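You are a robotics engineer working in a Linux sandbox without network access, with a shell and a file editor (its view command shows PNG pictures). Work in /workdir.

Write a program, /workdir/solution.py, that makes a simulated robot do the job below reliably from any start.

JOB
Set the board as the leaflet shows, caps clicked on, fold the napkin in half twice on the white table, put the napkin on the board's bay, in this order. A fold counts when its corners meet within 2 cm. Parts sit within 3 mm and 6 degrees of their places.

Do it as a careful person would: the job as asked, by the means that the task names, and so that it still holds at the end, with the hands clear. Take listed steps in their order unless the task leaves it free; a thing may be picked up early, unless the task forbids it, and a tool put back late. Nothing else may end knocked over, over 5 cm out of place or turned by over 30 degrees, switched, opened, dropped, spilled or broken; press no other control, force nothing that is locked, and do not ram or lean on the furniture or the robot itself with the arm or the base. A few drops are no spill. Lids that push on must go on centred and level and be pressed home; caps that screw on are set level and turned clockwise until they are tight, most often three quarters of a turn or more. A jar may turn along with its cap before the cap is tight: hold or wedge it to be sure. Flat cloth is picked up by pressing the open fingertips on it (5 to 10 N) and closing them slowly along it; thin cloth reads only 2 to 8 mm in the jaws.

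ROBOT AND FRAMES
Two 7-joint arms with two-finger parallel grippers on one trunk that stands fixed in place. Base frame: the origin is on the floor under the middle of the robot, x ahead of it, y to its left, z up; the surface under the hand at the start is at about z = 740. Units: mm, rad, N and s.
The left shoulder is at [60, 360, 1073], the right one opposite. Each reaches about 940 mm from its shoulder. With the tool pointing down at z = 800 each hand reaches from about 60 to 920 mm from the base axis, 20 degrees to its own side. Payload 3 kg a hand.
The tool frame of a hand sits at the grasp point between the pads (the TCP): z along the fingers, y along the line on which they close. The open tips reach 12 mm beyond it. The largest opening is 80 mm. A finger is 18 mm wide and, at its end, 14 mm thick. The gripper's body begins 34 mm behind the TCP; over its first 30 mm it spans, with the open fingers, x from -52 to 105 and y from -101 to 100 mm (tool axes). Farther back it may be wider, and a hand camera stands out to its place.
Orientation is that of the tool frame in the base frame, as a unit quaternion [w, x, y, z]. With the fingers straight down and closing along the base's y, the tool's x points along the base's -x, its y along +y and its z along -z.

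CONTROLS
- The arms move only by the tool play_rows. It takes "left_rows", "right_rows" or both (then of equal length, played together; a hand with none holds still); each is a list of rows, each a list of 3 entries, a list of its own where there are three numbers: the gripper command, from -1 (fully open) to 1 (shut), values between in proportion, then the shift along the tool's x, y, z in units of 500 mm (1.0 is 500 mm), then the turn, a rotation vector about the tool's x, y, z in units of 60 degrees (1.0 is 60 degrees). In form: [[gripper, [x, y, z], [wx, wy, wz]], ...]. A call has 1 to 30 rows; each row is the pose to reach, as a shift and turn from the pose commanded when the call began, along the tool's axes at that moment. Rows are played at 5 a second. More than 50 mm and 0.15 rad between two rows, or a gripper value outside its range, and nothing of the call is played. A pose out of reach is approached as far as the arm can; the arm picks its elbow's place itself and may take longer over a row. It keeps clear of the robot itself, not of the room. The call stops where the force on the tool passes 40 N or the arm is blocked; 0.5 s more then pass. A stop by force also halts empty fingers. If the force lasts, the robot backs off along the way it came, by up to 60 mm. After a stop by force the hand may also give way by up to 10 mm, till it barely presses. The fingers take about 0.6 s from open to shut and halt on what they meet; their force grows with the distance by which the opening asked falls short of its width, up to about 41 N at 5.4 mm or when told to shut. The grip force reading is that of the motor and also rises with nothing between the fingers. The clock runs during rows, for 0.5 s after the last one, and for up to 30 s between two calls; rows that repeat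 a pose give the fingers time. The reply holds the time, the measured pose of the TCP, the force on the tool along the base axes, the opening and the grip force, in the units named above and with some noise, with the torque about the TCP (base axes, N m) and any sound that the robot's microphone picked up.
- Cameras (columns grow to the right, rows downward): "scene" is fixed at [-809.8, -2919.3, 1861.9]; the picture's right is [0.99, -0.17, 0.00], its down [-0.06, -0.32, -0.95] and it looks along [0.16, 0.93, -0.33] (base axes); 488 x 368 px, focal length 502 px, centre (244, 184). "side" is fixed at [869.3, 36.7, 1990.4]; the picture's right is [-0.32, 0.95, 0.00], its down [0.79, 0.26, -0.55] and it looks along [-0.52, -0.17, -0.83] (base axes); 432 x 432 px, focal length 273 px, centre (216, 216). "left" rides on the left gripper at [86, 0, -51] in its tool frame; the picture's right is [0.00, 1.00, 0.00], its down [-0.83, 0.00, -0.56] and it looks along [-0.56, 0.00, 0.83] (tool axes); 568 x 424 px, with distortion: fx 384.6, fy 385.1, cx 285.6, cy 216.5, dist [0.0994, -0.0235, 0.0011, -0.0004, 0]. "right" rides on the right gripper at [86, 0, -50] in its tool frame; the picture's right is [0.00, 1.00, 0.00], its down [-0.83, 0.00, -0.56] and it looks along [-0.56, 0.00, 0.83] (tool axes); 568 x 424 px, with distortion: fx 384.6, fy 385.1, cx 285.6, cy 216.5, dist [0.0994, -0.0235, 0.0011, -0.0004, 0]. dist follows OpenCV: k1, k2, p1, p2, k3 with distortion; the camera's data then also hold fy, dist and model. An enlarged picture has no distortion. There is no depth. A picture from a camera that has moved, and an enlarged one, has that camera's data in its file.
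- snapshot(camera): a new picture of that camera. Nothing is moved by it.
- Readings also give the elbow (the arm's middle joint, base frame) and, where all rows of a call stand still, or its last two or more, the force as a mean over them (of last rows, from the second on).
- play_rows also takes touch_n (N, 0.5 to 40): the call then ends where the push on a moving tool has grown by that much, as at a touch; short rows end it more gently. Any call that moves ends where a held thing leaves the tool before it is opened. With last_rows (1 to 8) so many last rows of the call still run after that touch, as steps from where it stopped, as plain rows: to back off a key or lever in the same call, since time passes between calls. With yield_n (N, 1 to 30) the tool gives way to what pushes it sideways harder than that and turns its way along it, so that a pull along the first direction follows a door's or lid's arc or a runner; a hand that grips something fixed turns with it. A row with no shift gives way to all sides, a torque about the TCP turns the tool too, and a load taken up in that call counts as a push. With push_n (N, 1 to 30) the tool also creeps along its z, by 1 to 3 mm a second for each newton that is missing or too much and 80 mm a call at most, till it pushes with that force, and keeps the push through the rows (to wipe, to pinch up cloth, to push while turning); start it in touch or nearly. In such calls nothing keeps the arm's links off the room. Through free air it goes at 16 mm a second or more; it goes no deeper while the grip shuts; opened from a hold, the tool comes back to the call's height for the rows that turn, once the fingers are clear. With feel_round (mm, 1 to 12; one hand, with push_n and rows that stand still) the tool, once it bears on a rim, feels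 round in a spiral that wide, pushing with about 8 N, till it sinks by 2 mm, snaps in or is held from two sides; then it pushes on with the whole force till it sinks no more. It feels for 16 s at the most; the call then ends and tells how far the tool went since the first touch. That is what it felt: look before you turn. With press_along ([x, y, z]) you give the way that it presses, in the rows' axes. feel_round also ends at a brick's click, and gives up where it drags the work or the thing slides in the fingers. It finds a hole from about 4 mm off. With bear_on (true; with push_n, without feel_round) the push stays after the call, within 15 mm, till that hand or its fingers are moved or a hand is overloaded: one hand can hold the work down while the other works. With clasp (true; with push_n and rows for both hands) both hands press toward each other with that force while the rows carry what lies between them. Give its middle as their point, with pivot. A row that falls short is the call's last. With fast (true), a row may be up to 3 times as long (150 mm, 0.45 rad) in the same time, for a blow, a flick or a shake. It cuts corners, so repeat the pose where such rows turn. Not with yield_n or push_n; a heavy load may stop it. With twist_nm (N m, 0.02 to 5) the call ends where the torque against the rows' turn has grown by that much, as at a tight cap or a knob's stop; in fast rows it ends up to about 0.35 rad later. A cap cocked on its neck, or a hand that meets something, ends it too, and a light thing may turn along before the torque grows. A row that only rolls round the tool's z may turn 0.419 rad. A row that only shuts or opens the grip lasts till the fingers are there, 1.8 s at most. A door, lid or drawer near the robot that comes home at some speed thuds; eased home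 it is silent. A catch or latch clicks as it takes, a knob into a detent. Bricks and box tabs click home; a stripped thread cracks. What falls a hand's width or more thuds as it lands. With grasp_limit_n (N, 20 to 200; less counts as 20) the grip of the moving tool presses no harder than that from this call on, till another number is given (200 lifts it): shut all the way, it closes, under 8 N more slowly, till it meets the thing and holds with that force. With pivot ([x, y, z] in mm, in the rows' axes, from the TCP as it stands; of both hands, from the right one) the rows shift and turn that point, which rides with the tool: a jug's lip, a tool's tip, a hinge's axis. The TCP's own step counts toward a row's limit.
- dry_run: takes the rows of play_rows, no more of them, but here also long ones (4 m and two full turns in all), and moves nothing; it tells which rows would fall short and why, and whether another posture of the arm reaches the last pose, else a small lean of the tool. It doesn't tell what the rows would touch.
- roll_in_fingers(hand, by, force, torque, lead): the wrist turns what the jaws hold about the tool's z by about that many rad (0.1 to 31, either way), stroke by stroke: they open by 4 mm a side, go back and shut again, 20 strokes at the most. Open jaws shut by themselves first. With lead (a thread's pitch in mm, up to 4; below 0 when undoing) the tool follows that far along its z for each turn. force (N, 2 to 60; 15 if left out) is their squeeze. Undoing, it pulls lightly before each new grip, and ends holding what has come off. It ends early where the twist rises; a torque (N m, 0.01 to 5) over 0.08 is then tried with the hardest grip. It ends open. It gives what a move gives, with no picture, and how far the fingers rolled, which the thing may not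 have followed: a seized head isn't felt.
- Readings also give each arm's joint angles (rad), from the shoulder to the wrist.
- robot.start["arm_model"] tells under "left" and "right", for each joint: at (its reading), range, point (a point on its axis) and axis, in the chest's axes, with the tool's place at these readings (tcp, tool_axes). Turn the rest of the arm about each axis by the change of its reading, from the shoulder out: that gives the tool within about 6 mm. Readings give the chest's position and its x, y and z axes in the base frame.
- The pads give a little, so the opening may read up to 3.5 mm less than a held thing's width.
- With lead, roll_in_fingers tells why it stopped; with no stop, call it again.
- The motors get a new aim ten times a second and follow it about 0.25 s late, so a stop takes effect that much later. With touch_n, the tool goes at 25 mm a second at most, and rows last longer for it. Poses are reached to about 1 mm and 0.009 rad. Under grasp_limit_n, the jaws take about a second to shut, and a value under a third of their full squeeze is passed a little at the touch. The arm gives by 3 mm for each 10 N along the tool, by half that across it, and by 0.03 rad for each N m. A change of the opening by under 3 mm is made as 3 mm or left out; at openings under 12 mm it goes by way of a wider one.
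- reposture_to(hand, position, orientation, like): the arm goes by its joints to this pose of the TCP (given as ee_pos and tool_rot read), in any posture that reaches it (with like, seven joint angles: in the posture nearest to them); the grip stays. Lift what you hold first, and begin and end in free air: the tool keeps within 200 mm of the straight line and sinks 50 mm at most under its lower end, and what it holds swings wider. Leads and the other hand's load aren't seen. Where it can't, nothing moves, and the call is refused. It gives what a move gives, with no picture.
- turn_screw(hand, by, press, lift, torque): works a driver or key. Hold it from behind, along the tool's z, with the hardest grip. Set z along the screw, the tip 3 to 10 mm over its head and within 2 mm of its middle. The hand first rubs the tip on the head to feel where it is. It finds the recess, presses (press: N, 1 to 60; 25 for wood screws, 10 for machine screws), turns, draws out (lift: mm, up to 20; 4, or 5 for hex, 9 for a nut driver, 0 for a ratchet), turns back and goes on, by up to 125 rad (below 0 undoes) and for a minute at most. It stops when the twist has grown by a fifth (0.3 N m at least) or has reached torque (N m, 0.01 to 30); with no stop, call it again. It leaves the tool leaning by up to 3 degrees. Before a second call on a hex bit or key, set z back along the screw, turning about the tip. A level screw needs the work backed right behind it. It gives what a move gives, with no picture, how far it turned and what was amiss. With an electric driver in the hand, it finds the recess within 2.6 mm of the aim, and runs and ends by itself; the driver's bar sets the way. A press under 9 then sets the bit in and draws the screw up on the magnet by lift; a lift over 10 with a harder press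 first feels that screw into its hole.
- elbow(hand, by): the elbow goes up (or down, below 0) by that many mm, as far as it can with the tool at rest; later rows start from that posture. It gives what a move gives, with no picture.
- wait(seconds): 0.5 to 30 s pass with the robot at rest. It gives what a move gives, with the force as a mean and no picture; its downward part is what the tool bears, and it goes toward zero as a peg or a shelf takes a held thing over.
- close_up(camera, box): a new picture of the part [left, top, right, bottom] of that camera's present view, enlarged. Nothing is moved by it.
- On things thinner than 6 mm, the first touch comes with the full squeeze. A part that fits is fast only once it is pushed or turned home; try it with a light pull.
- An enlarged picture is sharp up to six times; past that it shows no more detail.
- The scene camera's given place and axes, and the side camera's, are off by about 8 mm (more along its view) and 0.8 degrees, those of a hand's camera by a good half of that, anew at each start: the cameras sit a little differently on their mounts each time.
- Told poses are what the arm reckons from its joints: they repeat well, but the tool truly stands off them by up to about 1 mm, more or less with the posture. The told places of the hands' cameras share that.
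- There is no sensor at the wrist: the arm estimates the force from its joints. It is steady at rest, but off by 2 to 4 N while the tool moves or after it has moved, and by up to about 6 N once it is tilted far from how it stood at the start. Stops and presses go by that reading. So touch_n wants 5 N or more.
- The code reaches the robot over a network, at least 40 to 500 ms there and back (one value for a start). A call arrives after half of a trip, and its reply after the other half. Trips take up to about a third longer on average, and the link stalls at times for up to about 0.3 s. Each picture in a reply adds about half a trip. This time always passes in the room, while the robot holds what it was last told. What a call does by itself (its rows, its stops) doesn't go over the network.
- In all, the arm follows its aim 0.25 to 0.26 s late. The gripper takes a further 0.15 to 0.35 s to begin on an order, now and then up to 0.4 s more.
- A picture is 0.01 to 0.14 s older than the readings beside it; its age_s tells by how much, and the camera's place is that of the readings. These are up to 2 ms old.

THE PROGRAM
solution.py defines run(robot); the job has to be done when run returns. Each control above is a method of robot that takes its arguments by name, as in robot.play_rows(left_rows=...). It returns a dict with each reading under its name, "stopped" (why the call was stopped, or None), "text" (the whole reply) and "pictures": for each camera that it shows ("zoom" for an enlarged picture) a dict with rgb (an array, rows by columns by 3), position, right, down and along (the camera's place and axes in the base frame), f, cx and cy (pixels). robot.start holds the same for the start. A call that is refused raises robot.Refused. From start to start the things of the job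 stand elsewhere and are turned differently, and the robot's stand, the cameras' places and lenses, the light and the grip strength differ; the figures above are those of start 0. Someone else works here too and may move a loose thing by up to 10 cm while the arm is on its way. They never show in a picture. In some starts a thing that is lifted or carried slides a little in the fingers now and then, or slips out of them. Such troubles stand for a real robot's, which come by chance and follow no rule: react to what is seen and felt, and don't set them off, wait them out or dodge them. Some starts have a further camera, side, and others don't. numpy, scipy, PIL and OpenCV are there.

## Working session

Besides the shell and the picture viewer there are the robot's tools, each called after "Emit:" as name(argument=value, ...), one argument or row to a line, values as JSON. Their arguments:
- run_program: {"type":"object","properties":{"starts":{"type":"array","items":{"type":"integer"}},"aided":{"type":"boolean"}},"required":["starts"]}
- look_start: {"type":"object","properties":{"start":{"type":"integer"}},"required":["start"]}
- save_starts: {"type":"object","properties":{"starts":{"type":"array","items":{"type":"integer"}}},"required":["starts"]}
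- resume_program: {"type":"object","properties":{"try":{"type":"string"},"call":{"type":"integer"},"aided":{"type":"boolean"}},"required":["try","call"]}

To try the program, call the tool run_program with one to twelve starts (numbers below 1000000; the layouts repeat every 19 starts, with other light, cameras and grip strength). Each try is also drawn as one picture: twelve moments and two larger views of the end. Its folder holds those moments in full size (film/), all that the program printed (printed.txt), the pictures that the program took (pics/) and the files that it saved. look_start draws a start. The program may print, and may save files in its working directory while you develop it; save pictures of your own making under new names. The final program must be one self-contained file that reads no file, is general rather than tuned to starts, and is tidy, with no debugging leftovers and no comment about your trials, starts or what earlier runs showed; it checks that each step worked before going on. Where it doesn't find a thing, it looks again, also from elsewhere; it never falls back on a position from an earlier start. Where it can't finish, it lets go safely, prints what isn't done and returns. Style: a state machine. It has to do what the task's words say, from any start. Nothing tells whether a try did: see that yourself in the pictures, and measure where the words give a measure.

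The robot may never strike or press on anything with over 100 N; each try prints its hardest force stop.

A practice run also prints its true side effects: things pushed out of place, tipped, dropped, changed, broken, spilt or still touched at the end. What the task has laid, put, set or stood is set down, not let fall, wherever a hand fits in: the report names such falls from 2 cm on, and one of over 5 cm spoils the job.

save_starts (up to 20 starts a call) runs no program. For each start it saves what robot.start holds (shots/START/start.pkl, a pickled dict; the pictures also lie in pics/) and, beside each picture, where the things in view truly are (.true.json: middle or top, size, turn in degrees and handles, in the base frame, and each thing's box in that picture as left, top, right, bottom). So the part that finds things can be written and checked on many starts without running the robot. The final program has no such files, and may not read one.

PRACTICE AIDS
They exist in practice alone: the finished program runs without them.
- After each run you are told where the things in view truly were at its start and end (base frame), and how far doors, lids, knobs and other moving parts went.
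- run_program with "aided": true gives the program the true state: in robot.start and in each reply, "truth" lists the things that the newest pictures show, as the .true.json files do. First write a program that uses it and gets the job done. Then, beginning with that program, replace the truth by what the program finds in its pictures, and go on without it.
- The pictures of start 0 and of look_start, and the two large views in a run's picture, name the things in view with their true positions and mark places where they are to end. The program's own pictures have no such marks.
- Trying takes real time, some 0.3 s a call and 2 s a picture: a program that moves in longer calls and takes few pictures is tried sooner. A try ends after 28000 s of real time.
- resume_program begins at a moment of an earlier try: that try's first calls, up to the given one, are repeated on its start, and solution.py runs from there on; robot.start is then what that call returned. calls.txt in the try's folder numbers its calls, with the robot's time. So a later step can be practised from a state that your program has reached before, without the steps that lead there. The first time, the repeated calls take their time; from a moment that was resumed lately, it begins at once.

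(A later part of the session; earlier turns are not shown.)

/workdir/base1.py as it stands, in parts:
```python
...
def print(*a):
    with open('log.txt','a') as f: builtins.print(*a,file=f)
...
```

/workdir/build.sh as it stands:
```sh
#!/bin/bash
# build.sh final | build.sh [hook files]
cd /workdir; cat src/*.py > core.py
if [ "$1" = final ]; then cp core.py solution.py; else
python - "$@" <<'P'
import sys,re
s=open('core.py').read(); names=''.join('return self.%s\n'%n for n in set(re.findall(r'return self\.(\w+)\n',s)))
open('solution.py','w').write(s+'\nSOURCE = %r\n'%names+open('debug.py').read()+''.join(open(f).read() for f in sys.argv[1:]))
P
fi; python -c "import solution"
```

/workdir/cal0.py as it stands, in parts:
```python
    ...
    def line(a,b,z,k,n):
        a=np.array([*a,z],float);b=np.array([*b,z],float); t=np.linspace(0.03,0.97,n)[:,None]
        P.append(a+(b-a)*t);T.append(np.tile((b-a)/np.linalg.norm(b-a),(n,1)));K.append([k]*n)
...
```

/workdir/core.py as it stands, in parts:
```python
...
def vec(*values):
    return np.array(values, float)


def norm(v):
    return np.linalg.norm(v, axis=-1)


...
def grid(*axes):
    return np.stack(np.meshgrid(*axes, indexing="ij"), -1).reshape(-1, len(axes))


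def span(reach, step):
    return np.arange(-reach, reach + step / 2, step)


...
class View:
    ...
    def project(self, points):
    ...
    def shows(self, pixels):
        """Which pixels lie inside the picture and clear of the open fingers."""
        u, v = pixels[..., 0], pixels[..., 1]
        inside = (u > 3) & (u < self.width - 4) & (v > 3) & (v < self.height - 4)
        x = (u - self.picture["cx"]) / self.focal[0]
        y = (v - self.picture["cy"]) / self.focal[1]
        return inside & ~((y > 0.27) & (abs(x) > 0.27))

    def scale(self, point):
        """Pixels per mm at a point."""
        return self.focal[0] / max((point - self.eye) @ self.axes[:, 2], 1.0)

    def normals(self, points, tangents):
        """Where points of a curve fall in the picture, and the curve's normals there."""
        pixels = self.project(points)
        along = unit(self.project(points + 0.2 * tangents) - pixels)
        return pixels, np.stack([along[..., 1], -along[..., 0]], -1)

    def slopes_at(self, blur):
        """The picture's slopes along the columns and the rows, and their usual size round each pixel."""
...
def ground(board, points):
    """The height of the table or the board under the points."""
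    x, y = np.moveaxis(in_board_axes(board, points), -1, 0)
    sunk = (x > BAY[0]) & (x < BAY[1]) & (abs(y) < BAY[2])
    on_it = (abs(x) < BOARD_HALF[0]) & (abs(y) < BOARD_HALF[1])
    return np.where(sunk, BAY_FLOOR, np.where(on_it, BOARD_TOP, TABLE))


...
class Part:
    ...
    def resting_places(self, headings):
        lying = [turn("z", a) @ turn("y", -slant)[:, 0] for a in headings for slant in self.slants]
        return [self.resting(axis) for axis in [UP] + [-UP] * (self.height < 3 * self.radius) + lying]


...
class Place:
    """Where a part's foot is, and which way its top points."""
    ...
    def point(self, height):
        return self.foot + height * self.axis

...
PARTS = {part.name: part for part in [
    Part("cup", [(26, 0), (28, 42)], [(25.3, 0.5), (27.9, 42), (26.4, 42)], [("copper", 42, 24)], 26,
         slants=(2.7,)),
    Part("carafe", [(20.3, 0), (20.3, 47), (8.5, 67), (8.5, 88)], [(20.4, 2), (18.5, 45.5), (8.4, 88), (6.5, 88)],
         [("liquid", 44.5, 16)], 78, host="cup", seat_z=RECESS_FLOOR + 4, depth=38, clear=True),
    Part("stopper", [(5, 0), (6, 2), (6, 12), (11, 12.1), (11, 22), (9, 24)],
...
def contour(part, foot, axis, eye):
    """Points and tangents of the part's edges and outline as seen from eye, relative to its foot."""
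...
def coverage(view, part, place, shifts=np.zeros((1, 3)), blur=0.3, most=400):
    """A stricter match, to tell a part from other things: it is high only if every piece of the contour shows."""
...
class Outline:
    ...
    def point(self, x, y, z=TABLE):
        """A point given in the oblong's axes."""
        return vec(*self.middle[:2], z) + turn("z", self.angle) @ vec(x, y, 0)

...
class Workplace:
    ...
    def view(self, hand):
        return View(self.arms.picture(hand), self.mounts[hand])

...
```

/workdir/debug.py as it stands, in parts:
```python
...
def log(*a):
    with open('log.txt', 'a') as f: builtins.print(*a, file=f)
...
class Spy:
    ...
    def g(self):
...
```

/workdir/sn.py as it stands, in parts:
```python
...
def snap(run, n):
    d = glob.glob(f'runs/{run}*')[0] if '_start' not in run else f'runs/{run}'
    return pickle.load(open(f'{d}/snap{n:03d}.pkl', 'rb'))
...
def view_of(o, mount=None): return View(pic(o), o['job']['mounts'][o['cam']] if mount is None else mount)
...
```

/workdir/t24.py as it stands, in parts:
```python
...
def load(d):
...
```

```bash
cd /workdir; cat src/80_folding.py src/90_job.py; cat debug.py h_mix.py h_var.py
```

```text
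# ---------------------------------------------------------------- folding the napkin

class Folding(Workplace):
    """The states that fold the napkin and bring it to the bay. Each move ends with a look at the napkin."""

    def expect(self, middle, angle, size):
        """Say how the napkin should lie now; its x axis points from the first fold to the open edge."""
        self.napkin = Outline(None, vec(*middle[:2], TABLE), angle, size * vec(1, 1))
        return self.look_at_napkin

    def look_at_napkin(self):
        """Look from above till all of the napkin has been seen, and go on according to how it lies."""
        if self.napkin is None:
            self.expect(on_board(self.board, -45, 300), self.board[2], NAPKIN)
        near, angle, views = self.napkin.middle, self.napkin.angle, []
        for x, y in [(0, 0)] + [(x, y) for y in (0, 150, -150) for x in (-100, 100)]:
            views.append(self.look("left", near + vec(x, y, 0), 400 if views else 190 + 0.75 * self.napkin.size.max()))
            napkin = napkin_outline(views, self.whites["left"], near, ground(self.board, near) + 3, angle)
            if napkin and napkin.whole:
                break
        else:
            raise Failed("the napkin is not to be seen")
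        self.napkin = napkin
        self.note = (napkin.middle[:2], napkin.angle, napkin.size, napkin.area / napkin.size.prod())
        x, y = in_board_axes(self.board, napkin.middle) - vec(LANE, 0)
        if napkin.fits(NAPKIN + 7, 12):
            return self.pinch_middle
        if napkin.fits(vec(NAPKIN / 2 + 2, NAPKIN + 4), 14):
            return self.pinch_end
        if not napkin.fits(NAPKIN / 2 + 3, 20):
            raise Failed("the napkin is not folded true")
        if np.hypot(x, y) < 50:
            self.home.append("napkin")
            return self.check_board
        if abs(napkin.angle - self.board[2] - 135) > 8 or abs(x) > 15 or not -18 < y - self.P["y"] < 40:
            return self.turn_napkin
        return self.pinch_corner

    def bear_on(self, poses, opening, force):
        """Set the open fingertips down on the cloth and press, if it still lies as it was seen."""
        arms = self.arms
        arms.openings.update({hand: opening for hand in poses})
        for above, step in ((40, 45), (7, 17)):
            arms.follow({hand: [shifted(pose, above * UP)] for hand, pose in poses.items()}, step=step)
        if not all(lies_as_seen(self.view(hand), self.whites[hand], self.napkin) for hand in poses):
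            raise Failed("the napkin is not where it was seen")
        arms.follow({hand: [pose] for hand, pose in poses.items()}, step=3)
        arms.grip(list(poses), *[opening] * 4, push_n=force, grasp_limit_n=200)

    def sweep(self, way, force, last):
        """Close the left hand along the cloth, while the finger ahead keeps it pinned."""
        arms = self.arms
        start, first = arms.pose("left"), arms.openings["left"]
        openings = np.repeat(np.linspace(first, 12, 9)[1:], 2)
        for _ in range(5):
            poses = [at_height(shifted(start, way * (first - opening) / 2), arms.pose("left")[2]) for opening in openings]
            stop = arms.play({"left": arms.rows("left", poses, openings)}, push_n=force)
            openings = openings[openings < arms.width("left") + 1]
            if not stop or arms.width("left") < 14:
                break
        if stop:
            arms.grip_pushing("left", force, *[12] * 4)
        arms.grip_pushing("left", force, last, last)

    def side_by_side(self, middle, angle, z, apart=232):
        """Poses of both hands on a line across the napkin, closing along the angle, cameras outward."""
        return {hand: pose_of(vec(*middle[:2], z) + side * apart / 2 * level(angle + 90), angle - side * 90)
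                for hand, side in zip(HANDS, (-1, 1))}

    def move_both(self, middle, angle, z, step):
        paths = {hand: [pose] for hand, pose in self.side_by_side(middle, angle, z).items()}
        self.arms.follow(paths, step=step, cloth=True)

    def pinch_middle(self):
        """Pinch up the napkin's middle line with both hands."""
        arms, napkin = self.arms, self.napkin
        middle = np.mean([napkin.corner(direction) for direction in (45, 135, 225, 315)], 0)
        above = self.side_by_side(middle, napkin.angle, TABLE + 200, 260)
        self.travel("left", above["left"])
        arms.move("right", above["right"])
        self.tries["pleat"] += 1
        opening, thickest = PLEAT_TRIES[min(self.tries["pleat"], len(PLEAT_TRIES)) - 1]
        self.bear_on(self.side_by_side(middle, napkin.angle, TIPS_DOWN), self.P.get("w1", opening), 10)
        arms.grip_pushing(HANDS, 10, 0, 0)
        self.note = ([arms.width(hand) for hand in HANDS],)
        if not (1 < arms.width("right") < thickest and 1 < arms.width("left") < 4.6):
            arms.grip_pushing(HANDS, 5, 20, 40, 54, 60)
            raise Failed("the fingers did not take one clean pleat")
        self.move_both(middle, napkin.angle, TIPS_DOWN + HANG + 21, 12)
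        return self.first_fold

    def first_fold(self):
        """Lay down the napkin that hangs by its middle, drawing the fold towards the robot."""
        angle, end = self.board[2], on_board(self.board, np.clip(430 - self.board[0], -115, -45), 290)
        self.move_both(end + 1.35 * HANG * level(angle), angle, TIPS_DOWN + HANG + 21, 6)
        self.move_both(end, angle, TIPS_DOWN + 5, 10.5)
        self.arms.grip(HANDS, 30, OPEN, OPEN)
        self.move_both(end, angle, TABLE + 180, 36)
        return self.expect(end + 50 * level(angle), angle, vec(NAPKIN / 2, NAPKIN))

    def pinch_end(self):
        """Take both layers of the folded napkin's left end."""
        left, right = self.napkin.corner(45), self.napkin.corner(-45)
        along = unit(left - right)
        point = left + 63 * np.cross(UP, along) + (5 - 53 / 2) * along
        pose = at_height(pose_of(point, heading(along) - 90, 0, -1.2), TIPS_DOWN)
        self.travel("left", shifted(pose, 60 * UP))
        self.bear_on({"left": pose}, 53, 8)
        self.sweep(-along, 8, 4)
        self.note = (self.arms.width("left"),)
        if not 3 < self.arms.width("left") < 7.8 or self.arms.squeeze("left") < 1.5:
            self.undo_sweep(-along, 53)
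            raise Failed("the fingers did not take both layers cleanly")
        return self.second_fold

    def undo_sweep(self, way, opening):
        start = self.arms.pose("left")
        openings = np.linspace(12, opening + 8, 10)
        poses = [shifted(start, -way * (width - 12) / 2) for width in openings]
        self.arms.play({"left": self.arms.rows("left", poses, openings)}, push_n=5)
        self.arms.openings["left"] = opening + 8

    def second_fold(self):
        """Carry that end over in an arc, lay it on the other end, and smooth the corners down."""
        arms, napkin = self.arms, self.napkin
        left, right = napkin.corner(45), napkin.corner(-45)
        along, start = unit(left - right), arms.pose("left")
        angle, radius = heading(along) - 90, (start[:3] - (left + right) / 2) @ along
        arc = [pose_of(vec(*start[:2], TIPS_DOWN + 1 + 12 * t) + 0.9 * radius * np.sin(np.pi * t) * UP
                       - (radius + self.P["over"] / 2) * (1 - np.cos(np.pi * t)) * along, angle)
               for t in np.linspace(0, 1, 25)[1:]]
        self.expect(napkin.point(0, -NAPKIN / 4), angle, NAPKIN / 2)
        arms.move("left", *arc, cloth=True)
        arms.grip("left", 20, 40, 40)
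        arms.shift("left", 70 * UP, step=20)
        corner = at_height(pose_of(right + 16 * along + 15 * np.cross(UP, along), angle - 90), TIPS_DOWN + 4)
        arms.openings["left"] = 30
        arms.move("left", shifted(corner, 43 * UP))
        arms.move("left", corner, step=8)
        arms.grip("left", *[30] * 4, push_n=5)
        arms.shift("left", 60 * UP, step=8)
        return self.look_at_napkin

    def turn_napkin(self):
        """Press on the napkin and slide it round till its closed corner, where all layers join, faces the bay."""
        arms, napkin = self.arms, self.napkin
        goal, angle = on_board(self.board, LANE, self.P["y"]), self.board[2] + 135
        swing = angle - napkin.angle
        pose = pose_of(napkin.point(0, 0, TIPS_DOWN + 4), -swing / 2)
        self.travel("left", shifted(pose, 60 * UP))
        self.bear_on({"left": pose}, 60, 8)
        arms.move("left", pose_of(vec(*goal[:2], arms.pose("left")[2]), swing / 2), step=5, push_n=8)
        arms.shift("left", 70 * UP, step=20)
        return self.expect(goal, angle, NAPKIN / 2)

    def pinch_corner(self):
        """Take all four layers at the closed corner."""
        napkin = self.napkin
        back = level(napkin.angle - 45)
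        depth = napkin.border @ back[:2]
        tip = vec(*napkin.border[abs(depth - depth.min() - 22) < 3].mean(0), TIPS_DOWN + 3) - 22 * back
        inside, opening = self.P["ins"], self.P["ins"] + 14
        pose = pose_of(tip + (inside - opening / 2) * back, napkin.angle - 135, 0, self.P["roll"])
        self.travel("left", shifted(pose, 60 * UP))
        self.bear_on({"left": pose}, opening, self.P["f"])
        self.sweep(back, self.P["f"], self.P["last"])
        self.note = (self.arms.width("left"),)
        if not 2.2 < self.arms.width("left") < self.P["most"]:
            self.undo_sweep(back, opening)
            raise Failed("the fingers did not take the corner cleanly")
        return self.drag_into_bay

    def drag_into_bay(self):
        """Lift that corner over the board's rim and draw the rest after it, so that the layers trail alike."""
        arms, start = self.arms, self.arms.pose("left")
        z, back = self.P["z"], level(self.board[2] + 90)
        end = pose_of(on_board(self.board, LANE, -64, z), self.board[2])
        self.probe("pinched")
        arms.move("left", at_height(shifted(start, -8 * back), z), step=8, cloth=True)
        self.probe("lifted")
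        arms.move("left", shifted(end, 25 * back), step=10, cloth=True)
        arms.move("left", at_height(end, BAY_FLOOR + 19), step=6, cloth=True)
        self.probe("down")
        arms.grip("left", 18, 26, 26)
        arms.shift("left", 80 * UP, step=20)
        return self.expect(on_board(self.board, *BAY_MIDDLE), self.napkin.angle, NAPKIN / 2)


# ---------------------------------------------------------------- the job

class Job(Setting, Folding):
    """The state machine."""
    P = dict(over=3, ins=33, f=14, z=794, most=10, y=250, roll=1.2, last=4.5)

    def run(self):
        state = self.find_board
        while state:
            try:
                state = state()
            except Exception as trouble:
                print(f"{state.__name__}: {trouble}")
                self.tries["trouble"] += 1
                self.tries[str(trouble)] += 1
                self.stuck = self.stuck or self.tries["trouble"] > 20 or self.tries[str(trouble)] > 5
                self.slipped = isinstance(trouble, Dropped)
                state = self.recover if self.tries["trouble"] < 25 else self.report

    stuck = slipped = False

    def recover(self):
        """After a trouble: get rid of what is held, rise, and take the job up again where it stands."""
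        arms = self.arms
        if self.held is not None:
            hand = self.plan.hand
            if not self.slipped and arms.width(hand) > 4:
                return self.put_back
            self.lose(self.part, in_base_axes(self.held, arms.pose(hand)).foot)
            self.held = None
        for hand in HANDS:
            pose = arms.pose(hand)
            if stretch(hand, pose) > STRETCH[1] + 3:
                arms.shift(hand, 30 * UP - 30 * level(arm_heading(hand, pose)))
            if pose[2] < TABLE + 170:
                arms.grip(hand, *[min(OPEN, max(arms.openings[hand], arms.width(hand) + 12))] * 2)
                arms.move(hand, within_reach(hand, shifted(arms.pose(hand), 60 * UP)), step=12)
        if self.stuck:
            return self.finish
        return self.look_at_napkin if self.napkin and "napkin" not in self.home else self.choose

    def finish(self):
        for hand in HANDS:
            self.arms.openings[hand] = OPEN
            self.park(hand)
        return self.report

    def report(self):
        undone = [name for name in [*PARTS, "napkin"] if name not in self.home]
        print(f"Not done: {', '.join(undone)}." if undone else "The board is set and the napkin lies in its bay.")


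def run(robot):
    Job(robot).run()


# ---- development only
import builtins, pickle, time, traceback, os, re
np.set_printoptions(suppress=True, precision=1, linewidth=220)
def log(*a):
    with open('log.txt', 'a') as f: builtins.print(*a, file=f)
def variant():
    m = re.search(r'start(\d+)', os.getcwd()); return int(m.group(1)) if m else -1
class Spy:
    def __init__(s, r): s.r = r; s.start = r.start; s.Refused = r.Refused; s.n = 0; s.t0 = time.time(); s.job = None; s.truth = {}; s.state = ''
    def __getattr__(s, name):
        def call(**k):
            o = getattr(s.r, name)(**k)
            T = {t['name']: t for t in o.get('truth', [])}; s.truth.update(T)
            if name in ('snapshot', 'close_up'):
                s.n += 1; j = s.job
                o['state'] = {a: b for a, b in j.arms.reading.items() if a not in ('pictures', 'truth', 'text')}; o['cam'] = k['camera']
                o['job'] = dict(state=s.state, mounts=j.mounts, whites=j.whites, board=j.board, places={k: (v.foot, v.axis) for k, v in j.places.items()}, held=j.held and (j.held.foot, j.held.axis), part=j.part and j.part.name, poses={h: j.arms.pose(h) for h in HANDS})
                pickle.dump(o, open('snap%03d.pkl' % s.n, 'wb')); t = T.get(FULL.get(j.part and j.part.name))
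                log('  SHOT', s.n, k['camera'], s.state, *([t['centre'], 'tilt', t.get('tilt')] if t else []), *([np.int32(T['napkin']['own_corners']).tolist()] if 'napkin' in T and len(j.home) >= 7 else []))
            elif name == 'dry_run':
                if 'every row' not in o['text']: log('  dry', o['text'][:200])
            else:
                hs = [h for h in HANDS if h + '_rows' in k or k.get('hand') == h]
                log('  t=%.1f' % o['time'], [len(k.get(h + '_rows', [])) for h in hs][:1], {a: b for a, b in k.items() if 'rows' not in a} or '', *[f"{h[0]} {o[h+'_ee_pos']} F={o[h+'_contact_force']} T={o[h+'_torque']} w={o[h+'_grip_width']} gf={o[h+'_gripper_force']}" for h in hs], *(['STOP ' + o['stopped']] if o['stopped'] else []))
                for l in o['text'].split('\n'):
                    if not l.startswith(('time', 'left_', 'right_', 'chest', 'right joints', 'left joints', 'stopped', 'stops so')): log('     >', l)
            return o
        return call
FULL = {'cup': 'copper cup', 'carafe': 'small carafe', 'stopper': 'carafe stopper', 'glass': 'small martini glass', 'dish': 'olive dish', 'atomiser': 'vermouth atomiser', 'cap': 'atomiser cap'}
STATES = re.findall(r'return self\.(\w+)\n', SOURCE) + ['find_board', 'recover', 'finish', 'check_board', 'look_at_napkin', 'choose']
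def wrap(name):
    f = getattr(Job, name)
    def g(self):
        spy = self.arms.robot; spy.state = name; self.note = ''
        log('STATE', name, self.part.name if self.part else '', 't=%.0f real=%.0f' % (self.arms.reading['time'], time.time() - spy.t0))
        try: n = f(self)
        except Exception as e: log('FAIL', name, repr(e), self.note); raise
        if name == 'calibrate': log('NOTE', self.board, {h: m.round() for h, m in self.mounts.items()})
        if name == 'survey': log('NOTE', {k: np.int32(v.foot[:2].round()).tolist() for k, v in self.places.items()}, [(o.middle[:2].round().tolist(), np.round(o.half).tolist(), round(o.angle)) for o in self.fixed[:1] + self.fixed[3:]])
        if name == 'choose' and n.__name__ == 'approach': log('NOTE', self.part.name, self.plan.hand, self.plan.pick[:5], self.plan.put[:5], self.plan.final, '%.0f' % self.plan.cost)
        if not isinstance(self.note, str) or self.note: log('NOTE', name, self.part and self.part.name, *[np.round(v, 2).tolist() if not isinstance(v, str) else v for v in (self.note if isinstance(self.note, tuple) else [self.note])])
        return n
    g.__name__ = name; setattr(Job, name, g)
for _n in set(STATES):
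    if callable(getattr(Job, _n, None)): wrap(_n)
def run(robot):
    spy = Spy(robot); spy.job = Job(spy)
    try: HOOK(spy.job); spy.job.run()
    except Exception: log(traceback.format_exc()); builtins.print(traceback.format_exc()[-500:])
def probe(self, tag): log('PROBE', tag); self.arms.picture('left')
Job.probe = probe
def HOOK(job): pass
def HOOK(job):
    var = dict(VAR.get(variant(), {})); log('PARAM', var); mode = var.pop('mode', 'cloth')
    job.P = {**Job.P, **BASE, **var}
    if mode == 'full': return
    if mode == 'cloth':
        def survey():
            job.home = list(PARTS); job.surveyed = True
            B = job.board
            job.fixed = [leaflet_obstacle(vec(B[0] + 240, B[1] + 25, 0), 12), Obstacle(on_board(B, 0, -600), TABLE + 112, (600, 480), B[2]), Obstacle(on_board(B, 300, 300), TABLE + 112, (150, 400), B[2])]
            return job.look_at_napkin
        job.survey = survey
        job.check_board = lambda: None
        real = job.drag_into_bay
        if job.P.get('dummy'): job.P['y'] = 310
        def drag_into_bay():
            if job.tries['dummy'] >= job.P.get('dummy', 0): return real()
            log('STATE dummy'); job.tries['dummy'] += 1
            if job.tries['dummy'] >= job.P['dummy']: job.P['y'] = 250
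            arms = job.arms; start = arms.pose('left'); back = level(job.board[2] + 90); start[5] = 0
            job.probe('pinched')
            arms.move('left', at_height(shifted(start, -8 * back), job.P['z']), step=8, cloth=True)
            end = shifted(start, -75 * back)
            arms.move('left', at_height(shifted(end, 25 * back), job.P['z']), step=10, cloth=True)
            arms.move('left', at_height(end, TABLE + 19), step=6, cloth=True)
            arms.grip('left', 18, 26, 26); arms.shift('left', 80 * UP, step=20)
            return job.expect(job.napkin.middle - 60 * back, job.napkin.angle, NAPKIN / 2)
        job.drag_into_bay = drag_into_bay
        recover = job.recover
        job.recover = lambda: recover() if job.tries['trouble'] < 5 else None
        return
    if 'inject' in job.P:
        carry0 = job.carry
        def carry():
            if job.part.name != job.P['inject'] or job.tries['injected']: return carry0()
            job.tries['injected'] = 1; arms = job.arms; hand = job.plan.hand; log('STATE inject')
            way = route(hand, arms.pose(hand), job.over_goal(job.depth() + MARGIN), job.bulk(), job.obstacles(), 0.8)
            fine = in_steps({hand: arms.pose(hand)}, {hand: way}, 10)[0][hand]
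            k = next((i for i, p in enumerate(fine) if norm((p - fine[0])[:2]) > job.P.get('far', 40)), len(fine) - 1)
            arms.move(hand, *fine[:k + 1], step=20)
            p = arms.pose(hand); p[2] += 8; p[3] += job.P.get('swing', 0); arms.move(hand, p); p[4] += job.P.get('tip', 30)
            arms.move(hand, p); arms.grip(hand, 80, 80); arms.grip(hand, 0, 0)
            raise Dropped('injected')
        job.carry = carry
    survey0 = job.survey
    def survey():
        n = survey0(); job.home = [p for p in PARTS if p not in mode.split()]
        return n
    job.survey = survey
    job.check_board = lambda: None
    recover = job.recover
    job.recover = lambda: recover() if job.tries['trouble'] < 5 else None
BASE = dict()
VAR = {}
B0 = 874
for i, s in enumerate([B0 + 0, B0 + 5, B0 + 6, B0 + 17, B0 + 19, B0 + 24, B0 + 25]):
    VAR[s] = dict(dummy=2, last=(6, 4.5)[i % 2])
VAR[B0 + 1] = dict(mode='glass', inject='glass', tip=-30)
VAR[B0 + 9] = dict(mode='glass', inject='glass', tip=-32, far=170)
VAR[B0 + 11] = dict(mode='cup carafe', inject='carafe', tip=-35, far=20)
VAR[B0 + 13] = dict(mode='atomiser', inject='atomiser', tip=25, far=30)
VAR[B0 + 16] = dict(mode='dish', inject='dish', tip=-55, far=30)
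```

```bash
cd /workdir; for f in t26.py t30.py t34.py t36.py t37.py sn.py; do echo "## $f"; cat $f; done; cat ed.py
```

```text
## t26.py
# scan on search picture pairs: python t26.py RUN part n1 n2 ...
from sn import *
from t24 import FULL
import time
r,name=sys.argv[1:3]; part=PARTS[name]; ims=[]
for n in map(int,sys.argv[3:]):
    O=[snap(r,n),snap(r,n+1)]; V=[view_of(o) for o in O]; J=O[0]['job']; w=J['whites'][O[0]['cam']]
    t=[t for o in O for t in o['truth'] if t['name']==FULL[name]][0]; c=vec(*t['centre'])
    if not all(v.shows(v.project(c)) for v in V): print(n,'not in both'); continue
    t0=time.time(); f=scan(V,w,part,J['board'],c+vec(40,-30,0),140)
    print(n,t['centre'],t.get('tilt'),t.get('turn'),'tint',tint(V,w,part,vec(*c[:2],TABLE+min(part.radius,part.height/2))[None]),'%.0fs'%(time.time()-t0),[(round(s,2),p.point(part.height/2),p.axis) for s,p in f[:3]])
    for v in V:
        p=np.int32(v.project(c)*2); im=cv2.copyMakeBorder(canvas(v,2),170,170,170,170,0)[p[1]:p[1]+340,p[0]:p[0]+340]; ims.append(label(im.copy(),n))
sheet(ims,4)
## t30.py
# rerun scan on stored pairs
from sn import *
import time
D=sum((pickle.load(open(f,'rb')) for f in sorted(glob.glob('v/c?.pkl'))),[])[int(sys.argv[1])::2]
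for e in D:
    O=[pickle.load(open(f"{e['d']}/snap{k:03d}.pkl",'rb')) for k in (e['n'],e['n']+1)]; V=[view_of(o) for o in O]; part=PARTS[e['name']]; J=O[0]['job']; t=e['truth']; t0=time.time()
    reach=140 if e['kind']=='search' else 12+part.height/2
    f=scan(V,J['whites'][O[0]['cam']],part,J['board'],e['near'],reach)
    inside=t and (abs(vec(*t['centre'][:2])-e['near'][:2])<reach).all()
    def ok(p): return t and norm(p.point(part.height/2)-vec(*t['centre']))<6 and abs(np.degrees(np.arccos(np.clip(p.axis[2],-1,1)))-t.get('tilt',0))<15
    T=max([s for s,p in f if ok(p)],default=0); F=[(s,p) for s,p in f if not ok(p) and not(t and norm(p.point(part.height/2)-vec(*t['centre']))<part.height/2+10)]; N=max([s for s,p in f if not ok(p) and t and norm(p.point(part.height/2)-vec(*t['centre']))<part.height/2+10],default=0)
    print(e['name'],e['kind'][0],e['d'][5:8]+':'+e['d'][-3:]+':%d'%e['n'],'tilt %s T %.2f N %.2f'%(t.get('tilt'),T,N) if inside else '-','F %.2f'%(F[0][0] if F else 0),F[0][1].point(part.height/2).round() if F and F[0][0]>0.16 else '','%.0fs'%(time.time()-t0),flush=True)
## t34.py
from sn import *
import time
run='045_start875'; O=[snap(run,n) for n in (21,22)]; V=[view_of(o) for o in O]; j=O[0]['job']; part=PARTS['glass']
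mid=vec(778,238,767); best=[]
for a in range(0,360,6):
    ax=level(a); p=Place(mid-56*ax+2*UP,ax); sh=grid(span(4,1),span(4,1),[0]); s=np.mean([coverage(v,part,p,sh,0.6) for v in V],0); best.append((s.max(),a,sh[s.argmax()]))
s,a,sh=max(best,key=lambda b:b[0]); print(s,a,sh); ax=level(a); foot=mid-56*ax+2*UP+sh
foot,ax,sc=fit_pose(V,part,foot,ax,np.eye(3)*2,np.linalg.svd(ax[None])[2][1:]*3,mid,0.004); print(foot+56*ax,ax,sc,[coverage(v,part,Place(foot,ax)) for v in V])
imgs=[]
for v in V:
    c=v.project(mid).astype(int)
    for draw in (0,1):
        im=canvas(v,5); im=np.uint8(np.clip((im-90.)*2.5+60,0,255))
        if draw: dots(im,v,foot+contour(part,foot,ax,v.eye)[0],s=5)
        imgs.append(im[max(0,(c[1]-70)*5):(c[1]+85)*5,(c[0]-70)*5:(c[0]+85)*5])
sheet(imgs,2,s=0.85)
t=time.time()
for s,p in scan(V,j['whites']['left'],part,j['board'],vec(700,240,740),140)[:5]: print('%.2f'%s,p.point(56),p.axis)
print(time.time()-t)
## t36.py
from sn import *
import dataclasses
part=dataclasses.replace(PARTS['glass'],profile=[(27,0),(27,2),(3.5,8),(3.5,55),(11,57.5),(18,63),(23.5,71),(27,81),(28.6,93),(28.8,112)])
CASES=[('041_start760',(49,50,51,52,53),(586,-42,774),-6),('043_start843',(49,50,51),(759,196,767),1),('045_start875',(21,22,23,26),(778,238,767),1)]
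imgs=[]; out={}
for run,ns,mid,sl in CASES:
    V=[view_of(snap(run,n)) for n in ns]; mid=vec(*mid); best=[]
    for a in range(0,360,5):
        ax=turn('z',a)@turn('y',-sl)[:,0]; p=Place(mid-56*ax+1*UP,ax); sh=grid(span(4,1),span(4,1),[0]); s=np.mean([coverage(v,part,p,sh,0.6) for v in V],0); best.append((s.max(),ax,sh[s.argmax()]))
    s,ax,sh=max(best,key=lambda b:b[0]); foot=mid-56*ax+UP+sh
    foot,ax,sc=fit_pose(V,part,foot,ax,np.eye(3)*2,np.linalg.svd(ax[None])[2][1:]*3,mid,0.004); print(run,foot+56*ax,ax*100,sc,np.round([100*coverage(v,p,Place(foot,ax))[0] for p in (part,PARTS['glass']) for v in V]))
    out[run]=(foot,ax)
    for v in V[:3]:
        c=v.project(mid).astype(int)
        im=canvas(v,3); im=np.uint8(np.clip((im-np.median(im)*0.6)*2.+60,0,255))
        dots(im,v,foot+contour(part,foot,ax,v.eye)[0],s=3); im=cv2.copyMakeBorder(im,260,260,260,260,0)
        imgs.append(im[c[1]*3:c[1]*3+520,c[0]*3:c[0]*3+520])
pickle.dump(out,open('v/glass.pkl','wb')); sheet(imgs,3,s=0.9)
## t37.py
from sn import *
import dataclasses
G=pickle.load(open('v/glass.pkl','rb'))
CASES=[('041_start760',(49,50,52,53)),('043_start843',(49,50)),('045_start875',(21,22,23,26))]
V={r:[view_of(snap(r,n)) for n in ns] for r,ns in CASES}
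def mk(x): return dataclasses.replace(PARTS['glass'],profile=[(27,0),(27,2),(x[0],8),(x[0],x[1]),(x[2],x[3]),(x[4],x[5]),(x[6],112)])
def sc(x):
    p=dataclasses.replace(mk(x),rings=[(26.8,1)])
    return np.mean([match(v,p,*G[r],np.zeros((1,3)),0.3)[0] for r in V for v in V[r]])
x=vec(3.5,55,19,65,29,87,29); print(sc(x))
for it in range(3):
    for i in range(7):
        c=[(sc(x+d*np.eye(7)[i]),d) for d in np.arange(-2,2.1,0.4)*(2 if i in(3,5) else 1)]; x[i]+=max(c)[1]
    print(x,sc(x))
## sn.py
# helpers for looking at snapshots of the real program
import pickle, glob, numpy as np, cv2, sys
from core import *
np.set_printoptions(suppress=True, precision=1, linewidth=220)
def snap(run, n):
    d = glob.glob(f'runs/{run}*')[0] if '_start' not in run else f'runs/{run}'
    return pickle.load(open(f'{d}/snap{n:03d}.pkl', 'rb'))
def pic(o): return o['pictures'].get(o['cam']) or o['pictures']['zoom']
def view_of(o, mount=None): return View(pic(o), o['job']['mounts'][o['cam']] if mount is None else mount)
def dots(img, view, pts, col=(0,255,0), s=1):
    for p in view.project(pts):
        if abs(p).max() < 1e4: cv2.circle(img, (int((p[0]+.5)*s*16-8), int((p[1]+.5)*s*16-8)), 12, col, -1, cv2.LINE_AA, 4)
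    return img
def canvas(view, s=1): return cv2.resize(np.uint8(view.rgb), None, fx=s, fy=s, interpolation=cv2.INTER_CUBIC)
def sheet(imgs, cols, out='v/a.png', s=1):
    h = max(i.shape[0] for i in imgs); w = max(i.shape[1] for i in imgs)
    rows = -(-len(imgs)//cols); S = np.zeros((rows*h, cols*w, 3), np.uint8)
    for k, i in enumerate(imgs): S[k//cols*h:k//cols*h+i.shape[0], k%cols*w:k%cols*w+i.shape[1]] = i
    if s != 1: S = cv2.resize(S, None, fx=s, fy=s, interpolation=cv2.INTER_AREA)
    cv2.imwrite(out, S[..., ::-1])
def label(img, t): cv2.putText(img, str(t), (4, 18), 0, 0.6, (255, 255, 0), 2); cv2.putText(img, str(t), (4, 18), 0, 0.6, (0, 0, 0), 1); return img
if __name__ == '__main__':
    run, cols, s = sys.argv[1], int(sys.argv[2]), float(sys.argv[3])
    sheet([label(pic(snap(run, int(n)))['rgb'].copy(), n) for n in sys.argv[4:]], cols, s=s)
def sub(f,a,b,c=1):
    f='src/'+f if not f.endswith('debug.py') else f
    s=open(f).read(); assert a in s,(f,a); open(f,'w').write(s.replace(a,b,c))
```

```bash
cd /workdir; ./build.sh; cat > t38.py <<'E'
# lying glass: rough stage variants
from sn import *
import time, core
G=pickle.load(open('v/glass.pkl','rb'))
CASES=[('041_start760',49),('041_start760',51),('043_start843',49),('045_start875',21),('045_start875',23),('045_start875',25)]
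part=PARTS['glass']
def spread_maps(view,blur,reach):
    key=('m',round(blur,1),int(reach))
    if key not in view.slopes:
        du,dv,usual=view.slopes_at(blur); maps=[]
        for a in np.arange(12)*np.pi/12:
            c,s=np.cos(a),np.sin(a)
            clear=np.maximum(norm(du*c+dv*s)-norm(du*s-dv*c),0)
            m=np.float32(clear/(clear+3*usual+0.01))
            k=np.zeros((9,9),np.float32); cv2.line(k,(int(round(4-4*s)),int(round(4+4*c))),(int(round(4+4*s)),int(round(4-4*c))),1); m=cv2.filter2D(m,-1,k/k.sum())
            r=int(reach); maps.append(cv2.dilate(m,cv2.getStructuringElement(cv2.MORPH_ELLIPSE,(2*r+1,2*r+1))))
        view.slopes[key]=np.array(maps)
    return view.slopes[key]
def cov2(view,part,place,shifts,reach,most=60):
    points,tangents=contour(part,place.foot,place.axis,view.eye)
    pixels,ppm=view.project(place.foot+points),view.scale(place.point(part.height/2))
    size=0.2*np.hypot(part.height,2*part.radius)*ppm
    pieces=np.unique(np.round((pixels-pixels.mean(0))/size),axis=0,return_inverse=True)[1].ravel()
    used=np.argsort(pieces,kind='stable')[::1+len(points)//most]
    members=np.float32(pieces[used,None]==np.unique(pieces[used]))
    px,nr=view.normals(place.foot+shifts[:,None]+points[used],tangents[used])
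    M=spread_maps(view,0.8,round(reach*ppm)); d=np.int32(np.round(np.arctan2(nr[...,1],nr[...,0])/np.pi*12))%12
    q=np.int32(np.round(px)); st=M[d,np.clip(q[...,1],0,view.height-1),np.clip(q[...,0],0,view.width-1)]*view.shows(px)
    w=np.minimum(np.bincount(pieces),6)[np.unique(pieces[used])]
    return np.exp(np.log(st@members/members.sum(0)+0.02)@w/w.sum())-0.02
def rough(views,board,near,step,hstep,f):
    spots=vec(*near[:2],0)+grid(span(140,step),span(140,step),[0]); spots[:,2]=ground(board,spots); out=[]
    for tile in np.unique(spots[:,:2]//70,axis=0):
        inside=(spots[:,:2]//70==tile).all(1); middle=spots[inside].mean(0)
        for rest in part.resting_places(range(0,360,hstep)):
            place,shifts=Place(middle+rest.foot,rest.axis),spots[inside]-middle
            sc=np.mean([f(v,place,shifts) for v in views],0); out.append((sc.max(),Place(spots[inside][sc.argmax()]+rest.foot,rest.axis)))
    return sorted(out,key=lambda g:-g[0])
VARS={'old':(5.8,15,lambda v,p,s:coverage(v,part,p,s,3.2,60)),'fine':(3,8,lambda v,p,s:coverage(v,part,p,s,1.2,60)),'sp4':(5.8,10,lambda v,p,s:cov2(v,part,p,s,4)),'sp3':(4,8,lambda v,p,s:cov2(v,part,p,s,3)),'sp2':(3,6,lambda v,p,s:cov2(v,part,p,s,2))}
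if __name__=='__main__':
  for run,n in CASES[int(sys.argv[1])::2]:
    O=[snap(run,k) for k in (n,n+1)]; V=[view_of(o) for o in O]; J=O[0]['job']; foot,ax=G[run]; mid=foot+56*ax
    print(run,n,mid,'seen',[round(float(v.shows(v.project(foot+contour(part,foot,ax,v.eye)[0])).mean()),2) for v in V],'cov',[round(float(coverage(v,part,Place(foot,ax))[0]),2) for v in V])
    for name,(step,hs,f) in VARS.items():
        t=time.time(); R=rough(V,J['board'],mid+vec(33,-21,0),step,hs,f)
        k=next((i for i,(s,p) in enumerate(R) if norm(p.point(56)-mid)<14 and p.axis@ax>0.95),None)
        print('   ',name,'rank',k,'%.2f'%(R[k][0] if k is not None else 0),'top %.2f'%R[0][0],R[0][1].point(56),R[0][1].axis,'%.0fs'%(time.time()-t),flush=True)
E
(python t38.py 0 > v/o0.txt 2>&1 &  python t38.py 1 > v/o1.txt 2>&1; wait); cat v/o0.txt v/o1.txt
```

```text
041_start760 49 [585.7 -41.1 776.8] seen [1.0, 1.0] cov [0.26, 0.22]
    old rank 31 0.12 top 0.24 [635.3 -86.1 817.5] [0. 0. 1.] 3s
    fine rank 0 0.20 top 0.20 [583.7 -37.1 769. ] [-0.7  0.7  0. ] 10s
    sp4 rank 0 0.37 top 0.37 [583.1 -39.7 769. ] [-0.8  0.6  0. ] 4s
    sp3 rank 0 0.40 top 0.40 [586.7 -38.1 769. ] [-0.7  0.7  0. ] 6s
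    sp2 rank 0 0.37 top 0.37 [586.7 -37.1 769. ] [-0.7  0.7  0. ] 11s
043_start843 49 [760.  196.2 769.9] seen [1.0, 1.0] cov [0.23, 0.32]
    old rank 0 0.15 top 0.15 [763.2 197.6 769. ] [ 0.9 -0.5  0. ] 2s
    fine rank 0 0.20 top 0.20 [758.  191.2 769. ] [ 0.9 -0.4  0. ] 10s
    sp4 rank 0 0.42 top 0.42 [757.4 197.6 769. ] [ 0.9 -0.5  0. ] 3s
    sp3 rank 0 0.41 top 0.41 [757.  195.2 769. ] [ 0.9 -0.4  0. ] 5s
    sp2 rank 0 0.37 top 0.37 [761.  197.2 769. ] [ 0.9 -0.4  0. ] 8s
045_start875 23 [778.4 237.  767.8] seen [1.0, 1.0] cov [0.27, 0.23]
    old rank 5 0.16 top 0.21 [741.   87.6 769. ] [ 0.5 -0.9  0. ] 2s
    fine rank 0 0.17 top 0.17 [776.4 235.  769. ] [1. 0. 0.] 8s
    sp4 rank 0 0.38 top 0.38 [775.8 238.4 769. ] [1. 0. 0.] 3s
    sp3 rank 0 0.37 top 0.37 [779.4 236.  769. ] [1. 0. 0.] 4s
    sp2 rank 0 0.31 top 0.31 [776.4 238.  769. ] [1. 0. 0.] 9s
041_start760 51 [585.7 -41.1 776.8] seen [0.43, 1.0] cov [0.06, 0.19]
    old rank None 0.00 top 0.19 [ 617.9 -178.9  790.5] [ 0.5 -0.9  0. ] 3s
    fine rank 15 0.12 top 0.15 [ 613.7 -181.1  790.5] [ 0.6 -0.8  0. ] 11s
    sp4 rank 55 0.22 top 0.33 [600.5 -74.5 790.5] [-1.  0.  0.] 5s
    sp3 rank 30 0.22 top 0.28 [ 654.7 -126.1  790.5] [-0.5  0.9  0. ] 6s
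    sp2 rank 51 0.18 top 0.27 [601.7 -97.1 790.5] [-1.  0.  0.] 10s
045_start875 21 [778.4 237.  767.8] seen [0.8, 1.0] cov [0.13, 0.24]
    old rank 15 0.14 top 0.18 [717.8 157.2 769. ] [-0.3  1.   0. ] 2s
    fine rank 2 0.15 top 0.18 [737.4  91.  769. ] [ 0.6 -0.8  0. ] 10s
    sp4 rank 1 0.29 top 0.30 [735.2  87.6 769. ] [ 0.6 -0.8  0. ] 4s
    sp3 rank 0 0.27 top 0.27 [775.4 236.  769. ] [1. 0. 0.] 4s
    sp2 rank 0 0.26 top 0.26 [776.4 238.  769. ] [1. 0. 0.] 9s
045_start875 25 [778.4 237.  767.8] seen [1.0, 1.0] cov [0.17, 0.25]
    old rank 8 0.15 top 0.19 [723.6 209.4 769. ] [-0.9 -0.5  0. ] 2s
    fine rank 0 0.17 top 0.17 [779.4 235.  769. ] [1. 0. 0.] 9s
    sp4 rank 0 0.37 top 0.37 [775.8 238.4 769. ] [1. 0. 0.] 3s
    sp3 rank 0 0.33 top 0.33 [779.4 236.  769. ] [1. 0. 0.] 4s
    sp2 rank 0 0.31 top 0.31 [776.4 238.  769. ] [1. 0. 0.] 8s
```

```bash
cd /workdir; cp -r src src_v8; (python t30.py 0 > v/r0_old.txt 2>&1 &  python t30.py 1 > v/r1_old.txt 2>&1; wait); cat v/r0_old.txt v/r1_old.txt | sort | cut -c1-110 | wc -l
```

```text
105
```

```bash
cd /workdir; ls -d src_v*; diff -r src src_v8 && echo same; cat v/r0_old.txt v/r1_old.txt | sort | cut -c1-100 | head -110
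```

```text
src_v2
src_v3
src_v4
src_v5
src_v6
src_v7
src_v8
same
atomiser e 041:763:81 tilt 0 T 0.47 N 0.12 F 0.00  6s
atomiser s 041:763:79 tilt 0 T 0.53 N 0.16 F 0.00  6s
atomiser s 041:775:26 - F 0.14  6s
atomiser s 043:852:49 - F 0.52 [530. 206. 778.] 6s
atomiser s 043:852:51 - F 0.32 [536. 215. 778.] 7s
atomiser s 043:852:53 - F 0.16  6s
atomiser s 043:852:55 - F 0.13  7s
atomiser s 043:852:57 - F 0.13  6s
atomiser s 043:852:59 - F 0.13  4s
atomiser s 043:852:61 - F 0.00  0s
atomiser s 043:852:63 - F 0.00  0s
atomiser s 043:852:65 tilt 0 T 0.41 N 0.13 F 0.00  5s
atomiser s 043:852:69 - F 0.37 [533. 210. 779.] 7s
cap e 039:708:34 tilt 180 T 0.48 N 0.62 F 0.09  4s
cap e 039:708:40 tilt 88 T 0.27 N 0.12 F 0.00  4s
cap e 040:765:57 tilt 180 T 0.48 N 0.62 F 0.00  4s
cap e 040:765:63 tilt 88 T 0.29 N 0.12 F 0.00  3s
cap e 040:767:47 tilt 88 T 0.39 N 0.17 F 0.00  3s
cap e 041:761:62 tilt 1 T 0.50 N 0.37 F 0.00  2s
cap e 041:772:59 tilt 1 T 0.52 N 0.45 F 0.00  3s
cap e 041:776:53 tilt 1 T 0.45 N 0.34 F 0.00  2s
cap e 043:841:50 tilt 180 T 0.51 N 0.56 F 0.00  3s
cap e 043:841:56 tilt 88 T 0.36 N 0.13 F 0.00  3s
cap s 037:653:49 tilt 88 T 0.37 N 0.18 F 0.00  2s
cap s 037:653:55 tilt 88 T 0.39 N 0.16 F 0.00  3s
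cap s 037:653:83 tilt 88 T 0.39 N 0.20 F 0.17 [ 522. -268.  774.] 3s
cap s 041:763:30 tilt 0 T 0.71 N 0.58 F 0.00  3s
cap s 043:836:67 tilt 0 T 0.52 N 0.46 F 0.00  2s
carafe e 041:763:44 tilt 0 T 0.25 N 0.14 F 0.00  6s
carafe e 043:839:37 tilt 90 T 0.19 N 0.15 F 0.00  6s
carafe s 041:763:42 tilt 0 T 0.31 N 0.14 F 0.00  6s
carafe s 043:839:35 tilt 90 T 0.30 N 0.15 F 0.00  6s
cup e 040:763:37 tilt 107 T 0.37 N 0.25 F 0.08  5s
cup e 040:763:42 tilt 87 T 0.34 N 0.14 F 0.18 [640. -63. 780.] 5s
cup e 040:763:47 tilt 0 T 0.46 N 0.36 F 0.15  5s
cup s 040:763:35 tilt 107 T 0.33 N 0.28 F 0.10  5s
dish e 040:770:46 tilt 0 T 0.51 N 0.24 F 0.12  3s
dish e 041:772:49 tilt 0 T 0.55 N 0.29 F 0.00  1s
dish s 037:653:38 tilt 0 T 0.63 N 0.37 F 0.11  2s
dish s 037:662:48 tilt 0 T 0.63 N 0.34 F 0.00  2s
dish s 040:770:44 tilt 0 T 0.70 N 0.40 F 0.11  2s
dish s 041:772:47 tilt 0 T 0.66 N 0.39 F 0.13  2s
glass e 040:773:53 tilt 0 T 0.39 N 0.08 F 0.09  8s
glass e 040:773:57 - F 0.16  7s
glass e 040:773:61 - F 0.08  8s
glass e 040:773:65 - F 0.10  8s
glass e 041:760:51 tilt 96 T 0.00 N 0.16 F 0.12  7s
glass e 041:760:56 tilt 96 T 0.00 N 0.09 F 0.11  7s
glass e 041:760:61 tilt 96 T 0.23 N 0.12 F 0.09  7s
glass e 041:760:70 - F 0.14  7s
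glass e 041:760:78 - F 0.10  7s
glass e 043:843:53 - F 0.11  7s
glass e 043:843:59 - F 0.08  7s
glass e 043:843:65 - F 0.08  7s
glass e 043:843:73 - F 0.10  7s
glass e 043:843:85 - F 0.12  7s
glass s 040:773:51 tilt 0 T 0.45 N 0.09 F 0.09  10s
glass s 040:773:59 - F 0.13  10s
glass s 040:773:63 - F 0.15  10s
glass s 040:773:67 - F 0.10  9s
glass s 041:760:49 tilt 96 T 0.00 N 0.24 F 0.14  9s
glass s 041:760:59 tilt 96 T 0.20 N 0.10 F 0.17 [640. -94. 818.] 8s
glass s 041:760:66 tilt 96 T 0.00 N 0.12 F 0.18 [646. -99. 818.] 8s
glass s 041:760:68 tilt 96 T 0.10 N 0.11 F 0.13  8s
glass s 041:760:86 - F 0.12  8s
glass s 043:843:49 tilt 90 T 0.28 N 0.10 F 0.08  9s
glass s 043:843:51 - F 0.11  8s
glass s 043:843:71 - F 0.13  8s
glass s 043:843:81 - F 0.14  8s
glass s 043:843:83 - F 0.22 [ 595. -147.  818.] 8s
stopper e 040:768:35 tilt 1 T 0.34 N 0.15 F 0.00  4s
stopper e 040:769:37 tilt 63 T 0.37 N 0.26 F 0.00  4s
stopper e 040:769:41 - F 0.14  4s
stopper e 040:769:45 - F 0.00  0s
stopper e 040:769:50 - F 0.00  0s
stopper e 040:773:40 tilt 63 T 0.43 N 0.26 F 0.00  3s
stopper e 040:775:37 tilt 63 T 0.36 N 0.19 F 0.00  3s
stopper e 040:775:41 - F 0.17 [ 649. -241.  774.] 4s
stopper e 040:775:45 tilt 63 T 0.22 N 0.14 F 0.00  4s
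stopper e 040:775:49 - F 0.19 [651. -59. 771.] 4s
stopper e 040:775:53 - F 0.16  4s
stopper e 041:768:31 tilt 1 T 0.35 N 0.17 F 0.00  3s
stopper e 043:844:27 tilt 1 T 0.30 N 0.16 F 0.00  3s
stopper s 037:649:47 tilt 0 T 0.35 N 0.24 F 0.22 [510.  35. 763.] 8s
stopper s 037:649:50 tilt 0 T 0.14 N 0.00 F 0.21 [826.   1. 771.] 7s
stopper s 037:650:39 tilt 0 T 0.51 N 0.34 F 0.21 [766.  -3. 750.] 4s
stopper s 037:651:39 tilt 0 T 0.35 N 0.27 F 0.24 [417. -46. 750.] 8s
stopper s 037:651:42 tilt 0 T 0.00 N 0.00 F 0.20 [ 695. -254.  772.] 6s
stopper s 037:654:28 tilt 1 T 0.41 N 0.27 F 0.17 [597. -51. 750.] 6s
stopper s 037:655:36 tilt 0 T 0.36 N 0.23 F 0.24 [470. -14. 763.] 8s
stopper s 037:655:39 tilt 0 T 0.00 N 0.00 F 0.20 [ 746. -202.  772.] 6s
stopper s 037:656:32 tilt 0 T 0.38 N 0.25 F 0.22 [459. -65. 763.] 9s
stopper s 037:656:35 tilt 0 T 0.00 N 0.00 F 0.20 [ 764. -248.  772.] 7s
stopper s 037:662:35 tilt 0 T 0.51 N 0.34 F 0.00  4s
stopper s 040:769:35 tilt 63 T 0.32 N 0.30 F 0.11  4s
stopper s 040:769:39 tilt 63 T 0.25 N 0.24 F 0.22 [492. -15. 763.] 9s
stopper s 040:769:43 tilt 63 T 0.23 N 0.17 F 0.20 [ 730. -184.  771.] 6s
stopper s 040:769:48 - F 0.17 [ 695. -220.  750.] 3s
stopper s 040:769:52 - F 0.15  4s
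stopper s 040:773:38 tilt 63 T 0.38 N 0.28 F 0.17 [722. -95. 750.] 5s
stopper s 040:775:35 tilt 63 T 0.32 N 0.33 F 0.20 [767. -48. 750.] 5s
stopper s 040:775:39 tilt 63 T 0.24 N 0.21 F 0.24 [469. -66. 763.] 7s
stopper s 040:775:43 tilt 63 T 0.32 N 0.25 F 0.20 [ 749. -254.  772.] 5s
stopper s 040:775:51 tilt 63 T 0.20 N 0.21 F 0.25 [776. -94. 771.] 6s
stopper s 040:775:55 - F 0.18 [742. -55. 751.] 6s
```

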